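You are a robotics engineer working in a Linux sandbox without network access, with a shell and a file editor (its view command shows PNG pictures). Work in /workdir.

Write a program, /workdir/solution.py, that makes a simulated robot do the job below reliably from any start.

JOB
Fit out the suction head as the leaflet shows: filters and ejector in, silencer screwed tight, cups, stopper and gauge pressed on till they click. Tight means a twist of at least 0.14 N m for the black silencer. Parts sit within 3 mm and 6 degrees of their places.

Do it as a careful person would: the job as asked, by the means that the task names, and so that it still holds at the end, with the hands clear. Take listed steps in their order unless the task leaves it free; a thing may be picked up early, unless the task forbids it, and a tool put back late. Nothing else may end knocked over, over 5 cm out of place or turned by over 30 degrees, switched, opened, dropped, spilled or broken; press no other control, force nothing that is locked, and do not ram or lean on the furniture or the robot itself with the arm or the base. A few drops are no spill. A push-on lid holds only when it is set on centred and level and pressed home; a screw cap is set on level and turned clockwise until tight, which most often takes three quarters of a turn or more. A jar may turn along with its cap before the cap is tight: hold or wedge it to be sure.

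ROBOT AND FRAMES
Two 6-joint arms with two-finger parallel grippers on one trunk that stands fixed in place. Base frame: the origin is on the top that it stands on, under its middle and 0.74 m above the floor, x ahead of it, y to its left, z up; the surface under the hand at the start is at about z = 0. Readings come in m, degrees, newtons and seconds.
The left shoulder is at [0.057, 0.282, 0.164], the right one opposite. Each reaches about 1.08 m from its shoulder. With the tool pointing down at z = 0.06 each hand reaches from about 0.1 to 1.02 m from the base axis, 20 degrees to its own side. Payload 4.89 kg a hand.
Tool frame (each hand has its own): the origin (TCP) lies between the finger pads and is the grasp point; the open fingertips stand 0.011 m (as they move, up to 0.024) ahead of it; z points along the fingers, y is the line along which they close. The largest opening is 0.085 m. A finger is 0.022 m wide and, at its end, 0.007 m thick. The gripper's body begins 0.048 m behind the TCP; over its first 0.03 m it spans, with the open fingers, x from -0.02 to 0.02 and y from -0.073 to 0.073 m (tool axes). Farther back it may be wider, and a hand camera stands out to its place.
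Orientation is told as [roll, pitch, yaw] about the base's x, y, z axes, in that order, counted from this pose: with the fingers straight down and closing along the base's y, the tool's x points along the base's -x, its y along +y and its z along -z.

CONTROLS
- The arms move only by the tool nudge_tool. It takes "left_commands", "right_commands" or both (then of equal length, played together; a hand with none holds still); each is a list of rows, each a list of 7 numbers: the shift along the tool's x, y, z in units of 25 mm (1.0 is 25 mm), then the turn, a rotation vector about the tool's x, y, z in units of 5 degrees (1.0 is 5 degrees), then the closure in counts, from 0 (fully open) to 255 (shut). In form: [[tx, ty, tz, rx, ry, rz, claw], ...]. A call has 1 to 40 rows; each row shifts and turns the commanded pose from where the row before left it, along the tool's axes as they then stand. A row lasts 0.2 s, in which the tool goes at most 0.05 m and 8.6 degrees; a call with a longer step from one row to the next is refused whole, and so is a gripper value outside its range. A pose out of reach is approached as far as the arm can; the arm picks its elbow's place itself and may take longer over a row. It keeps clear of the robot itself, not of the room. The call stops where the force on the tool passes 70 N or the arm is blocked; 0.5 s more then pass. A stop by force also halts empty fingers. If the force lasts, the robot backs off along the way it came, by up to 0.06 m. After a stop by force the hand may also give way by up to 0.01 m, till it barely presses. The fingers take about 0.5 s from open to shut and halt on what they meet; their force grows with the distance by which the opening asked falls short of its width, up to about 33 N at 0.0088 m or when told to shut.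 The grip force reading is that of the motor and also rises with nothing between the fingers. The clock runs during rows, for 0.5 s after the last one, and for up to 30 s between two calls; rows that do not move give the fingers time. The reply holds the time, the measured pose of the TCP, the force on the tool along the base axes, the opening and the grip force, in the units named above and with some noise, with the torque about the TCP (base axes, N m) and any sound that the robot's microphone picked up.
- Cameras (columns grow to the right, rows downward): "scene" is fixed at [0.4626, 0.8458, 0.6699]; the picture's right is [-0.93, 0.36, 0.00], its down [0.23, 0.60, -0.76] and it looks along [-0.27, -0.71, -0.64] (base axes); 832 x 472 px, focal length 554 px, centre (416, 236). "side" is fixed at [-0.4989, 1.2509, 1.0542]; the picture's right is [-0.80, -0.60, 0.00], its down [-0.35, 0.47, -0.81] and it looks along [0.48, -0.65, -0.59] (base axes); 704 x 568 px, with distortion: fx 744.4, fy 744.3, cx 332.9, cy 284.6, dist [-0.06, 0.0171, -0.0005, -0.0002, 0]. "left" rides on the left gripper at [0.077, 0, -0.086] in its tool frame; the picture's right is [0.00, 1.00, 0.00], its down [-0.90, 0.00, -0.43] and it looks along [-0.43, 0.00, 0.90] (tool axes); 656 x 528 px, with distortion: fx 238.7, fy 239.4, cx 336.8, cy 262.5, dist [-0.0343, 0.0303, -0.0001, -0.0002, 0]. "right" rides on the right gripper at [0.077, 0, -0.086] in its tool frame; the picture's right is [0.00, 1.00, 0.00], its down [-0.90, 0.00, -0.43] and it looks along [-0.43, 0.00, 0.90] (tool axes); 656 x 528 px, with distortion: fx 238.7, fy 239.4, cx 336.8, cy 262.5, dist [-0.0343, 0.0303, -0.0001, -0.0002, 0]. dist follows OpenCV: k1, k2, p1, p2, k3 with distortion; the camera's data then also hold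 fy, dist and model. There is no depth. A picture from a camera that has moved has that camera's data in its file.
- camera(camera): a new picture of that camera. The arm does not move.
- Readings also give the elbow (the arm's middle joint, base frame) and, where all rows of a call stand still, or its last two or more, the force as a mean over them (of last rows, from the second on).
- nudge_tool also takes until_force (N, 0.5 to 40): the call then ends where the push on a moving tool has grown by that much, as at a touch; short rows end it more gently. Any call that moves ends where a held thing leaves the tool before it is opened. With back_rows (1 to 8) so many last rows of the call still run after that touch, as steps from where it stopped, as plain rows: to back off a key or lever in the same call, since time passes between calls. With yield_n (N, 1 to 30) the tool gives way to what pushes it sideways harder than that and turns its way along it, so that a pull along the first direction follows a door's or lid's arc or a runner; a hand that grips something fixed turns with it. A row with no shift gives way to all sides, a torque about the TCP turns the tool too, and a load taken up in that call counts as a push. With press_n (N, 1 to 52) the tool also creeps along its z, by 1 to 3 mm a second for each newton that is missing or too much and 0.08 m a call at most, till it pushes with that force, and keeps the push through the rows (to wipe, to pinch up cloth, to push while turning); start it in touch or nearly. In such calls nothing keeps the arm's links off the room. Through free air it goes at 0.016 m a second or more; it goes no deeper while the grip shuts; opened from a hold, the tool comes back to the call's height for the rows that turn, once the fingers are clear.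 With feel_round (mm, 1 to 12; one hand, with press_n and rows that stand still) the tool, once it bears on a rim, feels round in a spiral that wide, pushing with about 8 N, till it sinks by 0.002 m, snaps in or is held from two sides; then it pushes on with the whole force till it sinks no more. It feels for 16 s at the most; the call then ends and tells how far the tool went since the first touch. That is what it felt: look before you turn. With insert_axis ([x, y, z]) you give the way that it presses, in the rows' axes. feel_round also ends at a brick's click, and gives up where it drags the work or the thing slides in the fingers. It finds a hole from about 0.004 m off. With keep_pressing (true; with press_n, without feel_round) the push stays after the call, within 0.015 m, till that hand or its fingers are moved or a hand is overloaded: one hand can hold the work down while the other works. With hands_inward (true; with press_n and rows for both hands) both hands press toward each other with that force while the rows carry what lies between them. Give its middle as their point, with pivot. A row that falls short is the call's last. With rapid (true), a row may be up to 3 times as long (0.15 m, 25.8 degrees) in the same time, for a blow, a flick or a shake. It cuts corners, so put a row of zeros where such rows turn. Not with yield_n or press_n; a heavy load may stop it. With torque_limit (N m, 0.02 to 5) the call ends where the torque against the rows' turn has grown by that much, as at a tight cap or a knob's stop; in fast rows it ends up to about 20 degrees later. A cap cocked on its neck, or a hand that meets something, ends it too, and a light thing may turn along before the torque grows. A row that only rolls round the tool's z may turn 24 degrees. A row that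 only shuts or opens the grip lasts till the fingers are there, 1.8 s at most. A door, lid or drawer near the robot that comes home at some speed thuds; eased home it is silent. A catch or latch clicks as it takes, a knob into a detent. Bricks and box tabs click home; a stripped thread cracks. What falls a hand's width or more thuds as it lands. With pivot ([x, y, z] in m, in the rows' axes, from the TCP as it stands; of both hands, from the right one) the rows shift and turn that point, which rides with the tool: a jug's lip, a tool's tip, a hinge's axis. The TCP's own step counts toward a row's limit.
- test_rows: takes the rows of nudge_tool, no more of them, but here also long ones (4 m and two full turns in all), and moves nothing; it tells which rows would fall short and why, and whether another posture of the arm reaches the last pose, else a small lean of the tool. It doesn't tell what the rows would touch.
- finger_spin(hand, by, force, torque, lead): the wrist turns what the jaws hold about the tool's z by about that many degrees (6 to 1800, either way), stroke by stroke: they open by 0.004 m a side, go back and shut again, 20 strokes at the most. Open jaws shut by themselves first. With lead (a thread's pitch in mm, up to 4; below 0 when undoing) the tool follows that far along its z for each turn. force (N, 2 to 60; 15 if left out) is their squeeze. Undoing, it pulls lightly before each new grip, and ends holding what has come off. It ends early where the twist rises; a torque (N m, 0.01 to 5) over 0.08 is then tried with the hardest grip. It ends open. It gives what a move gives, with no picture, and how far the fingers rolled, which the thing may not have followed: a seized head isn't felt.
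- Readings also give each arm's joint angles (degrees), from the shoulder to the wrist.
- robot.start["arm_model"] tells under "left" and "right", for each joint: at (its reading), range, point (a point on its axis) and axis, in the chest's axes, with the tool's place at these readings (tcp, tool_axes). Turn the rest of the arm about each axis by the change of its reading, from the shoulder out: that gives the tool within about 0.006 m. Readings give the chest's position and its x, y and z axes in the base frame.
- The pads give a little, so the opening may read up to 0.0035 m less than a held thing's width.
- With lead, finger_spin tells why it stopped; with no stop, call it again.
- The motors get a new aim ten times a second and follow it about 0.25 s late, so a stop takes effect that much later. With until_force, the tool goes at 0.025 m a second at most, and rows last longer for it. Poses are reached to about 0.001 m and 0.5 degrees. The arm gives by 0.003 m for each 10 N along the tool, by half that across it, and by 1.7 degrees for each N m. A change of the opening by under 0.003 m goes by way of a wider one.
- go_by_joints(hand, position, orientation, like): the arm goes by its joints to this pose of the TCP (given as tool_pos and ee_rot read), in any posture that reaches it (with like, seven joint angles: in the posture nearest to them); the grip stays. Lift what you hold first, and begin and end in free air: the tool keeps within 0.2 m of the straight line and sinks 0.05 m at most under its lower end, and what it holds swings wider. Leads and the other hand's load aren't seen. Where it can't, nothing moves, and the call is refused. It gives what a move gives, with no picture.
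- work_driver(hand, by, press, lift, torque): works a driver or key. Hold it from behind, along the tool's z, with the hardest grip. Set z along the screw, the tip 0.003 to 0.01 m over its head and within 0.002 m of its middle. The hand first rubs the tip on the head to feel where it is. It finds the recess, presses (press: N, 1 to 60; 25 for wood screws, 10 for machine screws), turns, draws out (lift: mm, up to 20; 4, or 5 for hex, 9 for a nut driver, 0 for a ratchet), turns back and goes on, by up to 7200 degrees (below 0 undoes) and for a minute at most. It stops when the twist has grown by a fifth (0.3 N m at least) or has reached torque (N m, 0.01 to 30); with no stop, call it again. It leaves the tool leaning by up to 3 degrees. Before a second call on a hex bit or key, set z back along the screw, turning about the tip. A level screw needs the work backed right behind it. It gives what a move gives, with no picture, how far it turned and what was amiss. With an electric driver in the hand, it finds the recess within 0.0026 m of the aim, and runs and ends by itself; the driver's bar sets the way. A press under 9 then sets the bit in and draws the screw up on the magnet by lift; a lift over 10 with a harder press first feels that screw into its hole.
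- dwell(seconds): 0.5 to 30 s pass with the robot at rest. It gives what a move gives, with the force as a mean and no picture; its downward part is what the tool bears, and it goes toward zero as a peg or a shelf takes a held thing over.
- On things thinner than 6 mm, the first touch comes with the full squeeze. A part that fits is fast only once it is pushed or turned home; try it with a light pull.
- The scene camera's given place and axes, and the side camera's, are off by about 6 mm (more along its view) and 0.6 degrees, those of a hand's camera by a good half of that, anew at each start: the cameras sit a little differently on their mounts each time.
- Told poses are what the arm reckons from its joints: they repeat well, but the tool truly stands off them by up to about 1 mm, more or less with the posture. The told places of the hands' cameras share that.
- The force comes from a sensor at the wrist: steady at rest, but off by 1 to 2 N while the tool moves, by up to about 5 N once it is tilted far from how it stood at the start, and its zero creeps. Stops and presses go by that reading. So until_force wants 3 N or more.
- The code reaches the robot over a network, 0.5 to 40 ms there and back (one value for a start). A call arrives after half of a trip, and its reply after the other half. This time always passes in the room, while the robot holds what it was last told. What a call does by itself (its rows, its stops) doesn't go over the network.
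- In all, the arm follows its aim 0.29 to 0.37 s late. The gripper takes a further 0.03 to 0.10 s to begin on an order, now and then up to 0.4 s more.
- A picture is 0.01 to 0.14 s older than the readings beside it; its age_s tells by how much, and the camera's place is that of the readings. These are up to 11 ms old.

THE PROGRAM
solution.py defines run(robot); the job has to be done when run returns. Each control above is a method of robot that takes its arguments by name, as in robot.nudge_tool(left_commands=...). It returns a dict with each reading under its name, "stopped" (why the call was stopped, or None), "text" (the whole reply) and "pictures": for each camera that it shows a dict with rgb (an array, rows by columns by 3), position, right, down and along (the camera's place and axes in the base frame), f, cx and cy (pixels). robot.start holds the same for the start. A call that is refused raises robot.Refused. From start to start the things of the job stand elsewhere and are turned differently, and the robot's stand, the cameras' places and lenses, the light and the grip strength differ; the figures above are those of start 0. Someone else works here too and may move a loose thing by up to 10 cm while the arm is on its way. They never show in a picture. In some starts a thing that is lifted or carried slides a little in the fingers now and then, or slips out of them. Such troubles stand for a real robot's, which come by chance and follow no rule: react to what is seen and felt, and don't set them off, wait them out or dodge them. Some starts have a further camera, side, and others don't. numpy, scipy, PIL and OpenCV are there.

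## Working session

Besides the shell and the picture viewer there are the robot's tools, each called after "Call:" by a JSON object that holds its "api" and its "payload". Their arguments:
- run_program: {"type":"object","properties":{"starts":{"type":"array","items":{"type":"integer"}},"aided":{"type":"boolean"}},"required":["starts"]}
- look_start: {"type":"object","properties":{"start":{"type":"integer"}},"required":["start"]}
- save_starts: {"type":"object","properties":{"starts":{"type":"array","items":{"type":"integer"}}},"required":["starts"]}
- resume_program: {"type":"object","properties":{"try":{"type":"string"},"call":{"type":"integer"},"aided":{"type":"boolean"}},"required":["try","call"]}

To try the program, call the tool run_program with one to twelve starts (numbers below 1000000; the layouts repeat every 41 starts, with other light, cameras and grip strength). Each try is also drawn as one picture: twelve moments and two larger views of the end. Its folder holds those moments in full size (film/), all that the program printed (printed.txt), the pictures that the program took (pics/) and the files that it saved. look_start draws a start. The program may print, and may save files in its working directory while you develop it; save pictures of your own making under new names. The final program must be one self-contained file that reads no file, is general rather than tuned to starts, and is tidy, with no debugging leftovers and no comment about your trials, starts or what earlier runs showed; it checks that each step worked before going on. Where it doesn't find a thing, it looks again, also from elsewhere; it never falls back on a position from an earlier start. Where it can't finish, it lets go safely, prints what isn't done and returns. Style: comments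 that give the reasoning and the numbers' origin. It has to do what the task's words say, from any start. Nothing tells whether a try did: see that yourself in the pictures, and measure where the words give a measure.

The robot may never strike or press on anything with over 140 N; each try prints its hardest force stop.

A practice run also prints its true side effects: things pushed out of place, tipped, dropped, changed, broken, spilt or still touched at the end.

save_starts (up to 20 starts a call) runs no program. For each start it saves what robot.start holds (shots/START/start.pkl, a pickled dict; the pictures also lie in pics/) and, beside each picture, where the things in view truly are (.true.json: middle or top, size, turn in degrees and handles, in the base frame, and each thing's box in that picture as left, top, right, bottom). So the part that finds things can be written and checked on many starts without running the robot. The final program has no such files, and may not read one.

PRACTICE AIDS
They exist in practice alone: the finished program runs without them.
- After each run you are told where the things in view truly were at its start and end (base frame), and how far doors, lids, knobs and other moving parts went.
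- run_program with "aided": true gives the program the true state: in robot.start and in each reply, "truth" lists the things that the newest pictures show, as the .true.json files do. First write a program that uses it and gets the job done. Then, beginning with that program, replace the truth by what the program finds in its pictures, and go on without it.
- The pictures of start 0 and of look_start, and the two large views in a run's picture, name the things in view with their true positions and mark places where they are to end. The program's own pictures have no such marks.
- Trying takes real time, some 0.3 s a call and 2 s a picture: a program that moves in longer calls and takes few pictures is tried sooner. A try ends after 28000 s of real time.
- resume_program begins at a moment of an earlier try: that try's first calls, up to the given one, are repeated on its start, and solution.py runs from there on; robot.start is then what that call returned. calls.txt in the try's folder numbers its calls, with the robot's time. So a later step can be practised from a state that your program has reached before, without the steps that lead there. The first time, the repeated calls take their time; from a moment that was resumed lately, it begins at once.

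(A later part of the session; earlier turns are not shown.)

```bash
cd /workdir; ls; ls dev runs; cat dev/lib0.py dev/lib1.py dev/kin0.py dev/vis0.py
```

```text
dev
pics
runs
shots
solution.py
start0
dev:
crops.py
e1.py
e2.py
e3.py
e4.py
e5.py
kin0.py
lib0.py
lib1.py
list.py
mont.py
t1.py
t2.py
t3.py
t4.py
vis0.py

runs:
003_start0
004_start0
005_start0
006_start0
007_start11
007_start12
007_start15
007_start3
007_start4
007_start9
import numpy as np, cv2, time, pickle
from scipy.spatial.transform import Rotation as Rot
DOWN=np.diag([-1.,1.,-1.])
def rpy(r,p,y): return Rot.from_euler('xyz',[r,p,y],degrees=True).as_matrix()@DOWN
def to_rpy(R): return Rot.from_matrix(R@DOWN).as_euler('xyz',degrees=True)
class B:
    def __init__(s,robot):
        s.r=robot; s.last=robot.start; s.claw={'left':0,'right':0}; s.log=[]
    def pose(s,h): return np.array(s.last[h+'_tool_pos']),rpy(*s.last[h+'_ee_rot'])
    def call(s,name,show=False,**k):
        r=getattr(s.r,name)(**k)
        if 'left_tool_pos' in r: s.last=r
        if show: print('>>',name,{a:b for a,b in k.items() if 'commands' not in a},'\n',r['text'],list(r.get('pictures',{})))
        return r
    def rows(s,p0,R0,p1,R1,claw,step=0.045,turn=8,n=None):
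        rv=Rot.from_matrix(R0.T@R1).as_rotvec()
        if n is None: n=int(max(1,np.ceil(np.linalg.norm(p1-p0)/step),np.ceil(np.degrees(np.linalg.norm(rv))/turn)))
        out=[];R=R0
        for i in range(n):
            out.append([*(R.T@(p1-p0)/n/0.025),*(np.degrees(rv)/n/5),claw]); R=R@Rot.from_rotvec(rv/n).as_matrix()
        return [[float(x) for x in r] for r in out]
    def go(s,h,p,R=None,claw=None,step=0.045,turn=8,show=False,still=0,**k):
        p0,R0=s.pose(h)
        if R is None: R=R0
        if claw is not None: s.claw[h]=claw
        rows=s.rows(p0,R0,np.array(p,float),R,s.claw[h],step,turn)+[[0,0,0,0,0,0,s.claw[h]]]*still
        while rows:
            r=s.call('nudge_tool',show=show,**{h+'_commands':rows[:40]},**k); rows=rows[40:]
            if r['stopped']: break
        s.brief(h,'go %s'%np.round(p,4),r); return r
    def grip(s,h,claw,n=1,show=False):
        s.claw[h]=claw
        r=s.call('nudge_tool',show=show,**{h+'_commands':[[0,0,0,0,0,0,claw]]*n}); s.brief(h,'grip %s'%claw,r); return r
    def brief(s,h,tag,r):
        extra={k:v for k,v in r.items() if not(k.startswith('left_') or k.startswith('right_') or k.startswith('chest') or k in('text','pictures','t','stopped','truth','stops so far') or k==r['stopped'])}
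        print(f"{r['t']:.1f} {h[0]} {tag} -> {r[h+'_tool_pos']} {r[h+'_ee_rot']} F{r[h+'_wrist_force']} T{r[h+'_torque']} gap {r[h+'_finger_gap']} gf {r[h+'_grip_force']}",r.get(h+'_mean force',''),r['stopped'] or '',{k:v for k,v in extra.items() if 'allow a turn' not in k and not k.startswith('stopped')} or '')
    def pic(s,c,tag=''):
        r=s.call('camera',camera=c); p=r['pictures'][c]
        s.log.append(dict(tag=tag,cam=c,pic=p,last={k:v for k,v in s.last.items() if k!='pictures'},truth=r.get('truth')))
        return p
    def save(s): pickle.dump(s.log,open('log.pkl','wb'))
CAMP=np.array([0.077,0,-0.086]); CAMR=np.array([[0,1,0],[-0.903,0,-0.43],[-0.43,0,0.903]]).T
def cam_pose(target,az,el,dist):
    "tool pose whose camera looks at target from azimuth az (direction of view), el below level, camera under the tool"
    az,el=np.radians([az,el]); al=np.array([np.cos(az)*np.cos(el),np.sin(az)*np.cos(el),-np.sin(el)])
    right=np.array([-np.sin(az),np.cos(az),0]); down=np.cross(al,right)
    R=np.c_[right,down,al]@CAMR.T; u,_,v=np.linalg.svd(R); R=u@v
    return np.array(target)-al*dist-R@CAMP,R
class C(B):
    def __init__(s,robot):
        super().__init__(robot); s.cmd={h:s.pose(h) for h in('left','right')}
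        for h in s.cmd:
            if s.last[h+'_grip_force']>10: s.claw[h]=255
            else: s.claw[h]=float(np.clip((0.085-s.last[h+'_finger_gap'])/0.085*255,0,255))
    def go(s,h,p,R=None,claw=None,step=0.045,turn=8,show=False,still=0,**k):
        p0,R0=s.cmd[h]
        if R is None: R=R0
        if claw is not None: s.claw[h]=claw
        p=np.array(p,float)
        rows=s.rows(p0,R0,p,R,s.claw[h],step,turn)+[[0,0,0,0,0,0,s.claw[h]]]*still
        s.cmd[h]=(p,R)
        while rows:
            r=s.call('nudge_tool',show=show,**{h+'_commands':rows[:40]},**k); rows=rows[40:]
            if r['stopped'] or any('out of reach' in x for x in r): s.cmd[h]=s.pose(h); break
        s.brief(h,'go %s'%np.round(p,4),r); return r
    def up(s,h,z,**k): return s.go(h,[*s.cmd[h][0][:2],z],**k)
    def sync(s,h): s.cmd[h]=s.pose(h)
    def press(s,h,n,rows=5,**k):
        r=s.call('nudge_tool',**{h+'_commands':[[0,0,0,0,0,0,s.claw[h]]]*rows},press_n=n,**k); s.brief(h,f'press {n} {k}',r); s.sync(h); return r
UP=np.array([0,0,1.])
SIGN={'left':-1,'right':1}
def fk(q,h):
    q=np.radians(q); er=np.array([np.cos(q[0]),np.sin(q[0]),0]); et=np.cross(UP,er)
    lean=lambda a:np.sin(a)*er+np.cos(a)*UP
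    ph=q[1]+q[2]-q[3]; u=lean(ph+np.pi/2); d=-lean(ph)
    W=np.array([0.06,-0.42,.164])+.425*lean(q[1])+.392*lean(q[1]+q[2])+.134*et+.1*u
    a=np.sin(q[4])*d+np.cos(q[4])*et
    x=-u*np.cos(q[5])-np.cross(a,u)*np.sin(q[5])
    M=np.diag([1,SIGN[h],1.]); return M@(W+.242*a), M@np.c_[x,np.cross(a,x),a]@M
def ik(p,R,h):
    M=np.diag([1,SIGN[h],1.]); p=M@p; R=M@R@M; a=R[:,2]; x=R[:,0]
    W=p-.242*a-[0.06,-0.42,.164]; r=np.hypot(W[0],W[1])
    if r<0.135: return None
    q1=np.arctan2(W[1],W[0])-np.arcsin(.134/r); er=np.array([np.cos(q1),np.sin(q1),0]); et=np.cross(UP,er)
    u=np.cross(a,et); u/=np.linalg.norm(u); P=W-.1*u; rho=P@er
    c=(rho**2+P[2]**2-.425**2-.392**2)/(2*.425*.392)
    if abs(c)>1: return None
    q3=np.arccos(c); q2=np.arctan2(rho,P[2])-np.arctan2(.392*np.sin(q3),.425+.392*c)
    return np.degrees([q1,q2,q3,q2+q3-np.arctan2(-u[2],u@er),np.arccos(a@et),np.arctan2(-x@np.cross(a,u),-x@u)])
LO=np.array([-170,-95,2,-66,-170,-175]); HI=np.array([170,112,164,273,170,175])
def jrows(b,h,p,R):
    p0,R0=b.cmd[h]; q0=ik(p0,R0,h); q1=ik(np.array(p,float),R,h)
    if q1 is None or (q1<LO+2).any() or (q1>HI-2).any(): return None
    for n in range(1,200):
        P=[fk(q0+(q1-q0)*t,h) for t in np.linspace(0,1,n+1)]
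        rows=[b.rows(*A,*B_,b.claw[h],n=1)[0] for A,B_ in zip(P,P[1:])]
        if max(np.linalg.norm(r[:3]) for r in rows)<1.9 and max(np.linalg.norm(r[3:6]) for r in rows)<1.68: return rows
def jgo(b,h,p,R):
    rows=jrows(b,h,p,R)
    if rows is None: print('no ik',h,p); return False
    b.cmd[h]=(np.array(p,float),R)
    while rows:
        r=b.call('nudge_tool',**{h+'_commands':rows[:40]}); rows=rows[40:]
        if r['stopped'] or any('out of reach' in x for x in r): b.sync(h); b.brief(h,'SHORT',r); return False
    return True
import numpy as np,cv2,pickle
from scipy.spatial.transform import Rotation as Rot
from scipy.ndimage import map_coordinates
from scipy.optimize import least_squares
class V:
    def __init__(s,p,corr=None):
        s.p=p; s.rgb=p['rgb']; s.R0=np.c_[p['right'],p['down'],p['along']]; u,_,v=np.linalg.svd(s.R0); s.R0=u@v; s.c0=np.array(p['position'])
        s.K=np.array([[p['f'],0,p['cx']],[0,p.get('fy',p['f']),p['cy']],[0,0,1]]); s.d=np.array(p.get('dist',np.zeros(5)),float)
        s.set(np.zeros(6) if corr is None else corr)
    def set(s,corr): s.c=s.c0+s.R0@corr[:3]; s.R=s.R0@Rot.from_rotvec(corr[3:]).as_matrix()
    def proj(s,P):
        q=(np.asarray(P)-s.c)@s.R; x=q[...,0]/q[...,2]; y=q[...,1]/q[...,2]; r=x*x+y*y; k1,k2,p1,p2,k3=s.d
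        return np.stack([s.K[0,0]*(x*k+2*p1*x*y+p2*(r+2*x*x))+s.K[0,2], s.K[1,1]*(y*k+p1*(r+2*y*y)+2*p2*x*y)+s.K[1,2]],-1)
    def ray(s,uv):
        n=cv2.undistortPoints(np.asarray(uv,float).reshape(-1,1,2),s.K,s.d).reshape(-1,2)
        return np.c_[n,np.ones(len(n))]@s.R.T
    def onz(s,uv,z):
        d=s.ray(uv); return s.c+d*((z-s.c[2])/d[:,2])[:,None]
    def ortho(s,x0,x1,y0,y1,z,res):
        X,Y=np.meshgrid(np.arange(x1,x0,-res),np.arange(y1,y0,-res),indexing='ij')
        uv=s.proj(np.stack([X,Y,X*0+z],-1)).astype(np.float32)
        return cv2.remap(s.rgb,uv[...,0],uv[...,1],cv2.INTER_CUBIC)
```

```bash
cd /workdir; cat dev/e5.py; cat dev/list.py; cat dev/mont.py; cat shots/0/pics/000_scene.true.json | head -c 3000
```

```text
def run(robot):
    b=C(robot); T={}
    def pic(h,tag):
        b.call('dwell',seconds=0.5)
        p=b.pic(h,tag)
        for t in b.log[-1]['truth']: T[t['name'],tuple(t['centre'])]=t
        return p
    for h in('left','right'):
        p=b.pose(h)[0]; b.go(h,[p[0]-0.1,p[1],0.36]); jgo(b,h,[0.40,-0.46*SIGN[h],0.28],rpy(0,0,0))
    brass=[]
    for h in('left','right'):
        s=-SIGN[h]
        for p,pit in [((0.40,0.46,0.28),0),((0.36,0.50,0.24),25),((0.42,0.15,0.26),0),((0.25,0.12,0.26),0)]:
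            jgo(b,h,[p[0],p[1]*s,p[2]],rpy(0,pit,0)); P=pic(h,'survey')
            i=P['rgb'].astype(float)+5; m=((np.log(i[...,1]/i[...,2])>0.5)&(abs(np.log(i[...,0]/i[...,1])-0.17)<0.13)).astype(np.uint8); m[290:]=0
            n,lab,st,ce=cv2.connectedComponentsWithStats(m)
            for k in range(1,n):
                d=P['right']*(ce[k][0]-P['cx'])/P['f']+P['down']*(ce[k][1]-P['cy'])/P['f']+P['along']
                X=P['position']+d*(0.046-P['position'][2])/d[2]
                if 0.15<X[0]<0.4 and abs(X[1])<0.3: brass.append((st[k,4],X[0],X[1]))
        jgo(b,h,[0.40,0.46*s,0.28],rpy(0,0,0))
    c=np.array(max(brass)[1:])+[-0.028,0.058]; print('head',c)
    for h in('left','right'):
        s=-SIGN[h]
        for yaw in (0,90,-90):
            d=np.array([np.cos(np.radians(yaw)),np.sin(np.radians(yaw))])
            jgo(b,h,[*(c+0.05*d),0.13],rpy(0,0,yaw)); pic(h,'calib')
        b.up(h,0.2)
        todo=[t for t in T.values() if t['centre'][1]*s>0 and t['size'][0]<0.05]
        seen=set()
        for t in sorted(todo,key=lambda t:-t['tilt']):
            key=(t['name'],t['tilt']>3,t['foot_top_z'][0]>0.003)
            if key in seen: continue
            X=np.array(t['centre']); X[2]=t['foot_top_z'][1]
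            rad=np.hypot(X[0]-0.06,X[1]-0.42*s)
            if rad<0.27 or X[0]>0.46 or np.hypot(*X[:2])<0.17: continue
            seen.add(key)
            if not jgo(b,h,[X[0],X[1],0.16],rpy(0,0,0)): continue
            b.go(h,[X[0]+0.06,X[1],0.11+(X[0]>0.38)*0.02]); pic(h,'nadir %s'%list(t['centre']))
            b.go(h,[X[0],X[1],0.085]); pic(h,'near %s'%list(t['centre'])); b.up(h,0.16)
        b.up(h,0.26); jgo(b,h,[0.40,0.46*s,0.28],rpy(0,0,0))
    b.save()
import json,glob,sys,pickle
for s in range(31):
    th={}
    for f in sorted(glob.glob(f'shots/{s}/pics/*.true.json')):
        for t in json.load(open(f))['things']:
            th[(t['name'],tuple(t['centre']))]=t
    d=pickle.load(open(f'shots/{s}/start.pkl','rb'))
    print(s,len(th),list(d['pictures']),d['left_tool_pos'],d['right_tool_pos'],d['chest position'],d['chest axes'][0], d['arm_model']['left']['point'][0],d['arm_model']['right']['point'][0],[ (p['rgb'].shape[:2],p['f']) for p in d['pictures'].values()])
    if len(sys.argv)>1:
      print('   '+'; '.join(f"{t['name'].split()[0]} {t['centre'][0]:.2f},{t['centre'][1]:.2f},{t['centre'][2]*1000:.0f}"+(f" T{t['tilt']}" if t['tilt'] else '') for t in sorted(th.values(),key=lambda t:t['name'])))
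import sys,cv2,numpy as np
out=sys.argv[1]; cols=int(sys.argv[2]); sc=float(sys.argv[3])
ims=[cv2.imread(f) for f in sys.argv[4:]]
ims=[cv2.resize(i,None,fx=sc,fy=sc,interpolation=cv2.INTER_AREA if sc<1 else cv2.INTER_CUBIC) for i in ims]
H=max(i.shape[0] for i in ims);W=max(i.shape[1] for i in ims)
rows=(len(ims)+cols-1)//cols
M=np.zeros((rows*H,cols*W,3),np.uint8)
for k,i in enumerate(ims):
    M[k//cols*H:k//cols*H+i.shape[0],k%cols*W:k%cols*W+i.shape[1]]=i
    cv2.putText(M,'/'.join(sys.argv[4+k].split('/')[-3:]),(k%cols*W+3,k//cols*H+12),0,0.4,(0,255,255),1)
cv2.imwrite(out,M)
{"time_s": 0.0, "things": [{"name": "white filter", "centre": [0.377, -0.366, 0.012], "size": [0.012, 0.012, 0.024], "yaw": 44.0, "tilt": 0, "foot_top_z": [0.0, 0.025], "box": [266, 129, 272, 140]}, {"name": "white filter", "centre": [0.241, -0.263, 0.012], "size": [0.012, 0.012, 0.024], "yaw": 6.0, "tilt": 0, "foot_top_z": [0.0, 0.025], "box": [333, 139, 338, 150]}, {"name": "white filter", "centre": [0.589, -0.212, 0.012], "size": [0.012, 0.012, 0.024], "yaw": 54.0, "tilt": 0, "foot_top_z": [0.0, 0.025]}, {"name": "white filter", "centre": [0.359, 0.003, 0.012], "size": [0.012, 0.012, 0.024], "yaw": -89.0, "tilt": 0, "foot_top_z": [0.0, 0.025], "box": [307, 217, 314, 229]}, {"name": "white filter", "centre": [0.39, 0.03, 0.012], "size": [0.012, 0.012, 0.024], "yaw": -41.0, "tilt": 0, "foot_top_z": [0.0, 0.025], "box": [293, 229, 301, 242]}, {"name": "white filter", "centre": [0.151, -0.127, 0.012], "size": [0.012, 0.012, 0.024], "yaw": 39.0, "tilt": 0, "foot_top_z": [0.0, 0.025], "box": [389, 161, 394, 173]}, {"name": "green ejector cartridge", "centre": [0.239, -0.215, 0.018], "size": [0.011, 0.011, 0.036], "yaw": 24.0, "tilt": 0, "foot_top_z": [0.0, 0.036], "box": [338, 145, 345, 161]}, {"name":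 "large suction cup", "centre": [0.15, 0.109, 0.017], "size": [0.035, 0.035, 0.033], "yaw": -3.0, "tilt": 0, "foot_top_z": [0.0, 0.033], "box": [424, 217, 443, 240]}, {"name": "small suction cup", "centre": [0.354, 0.317, 0.023], "size": [0.027, 0.027, 0.033], "yaw": 43.0, "tilt": 0, "foot_top_z": [0.006, 0.039], "box": [349, 326, 368, 353]}, {"name": "large suction cup", "centre": [0.29, 0.47, 0.016], "size": [0.035, 0.035, 0.033], "yaw": 61.0, "tilt": 85, "foot_top_z": [-0.003, 0.035], "box": [425, 401, 452, 429]}, {"name": "large suction cup", "centre": [0.166, 0.194, 0.017], "size": [0.035, 0.035, 0.033], "yaw": -17.0, "tilt": 0, "foot_top_z": [0.0, 0.033], "box": [434, 247, 454, 272]}, {"name": "small suction cup", "centre": [0.457, 0.255, 0.012], "size": [0.027, 0.027, 0.033], "yaw": -124.0, "tilt": 86, "foot_top_z": [-0.008, 0.032], "box": [270, 322, 297, 344]}, {"name": "large suction cup", "centre": [0.499, 0.387, 0.017], "size": [0.035, 0.035, 0.033], "yaw": -168.0, "tilt": 0, "foot_top_z": [0.0, 0.033], "box": [255, 393, 283, 426]}, {"name": "black silencer", "centre": [0.449, -0.03, 0.019], "size": [0.029, 0.029, 0.038], "yaw": 85.0, "tilt": 0, "foot_top_z": [0.0, 0.038], "box": [251, 209, 269, 233]}, {"name": "red stopper", "centre": [0.139, -0.032, 0.013], "size": [0.016, 0.016, 0.026], "yaw": 143.0, "tilt": 0, "foot_top_z": [0.0, 0.026], "box": [408, 182, 416, 195]}, {"name": "vacuum gauge", "centre": [0.449, -0.216, 0.023], "size": [0.04, 0.04, 0.033], "yaw": -67.0, "tilt": 0, "foot_top_z": [0.006, 0.039], "box": [235, 158, 256, 177]}]}
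```

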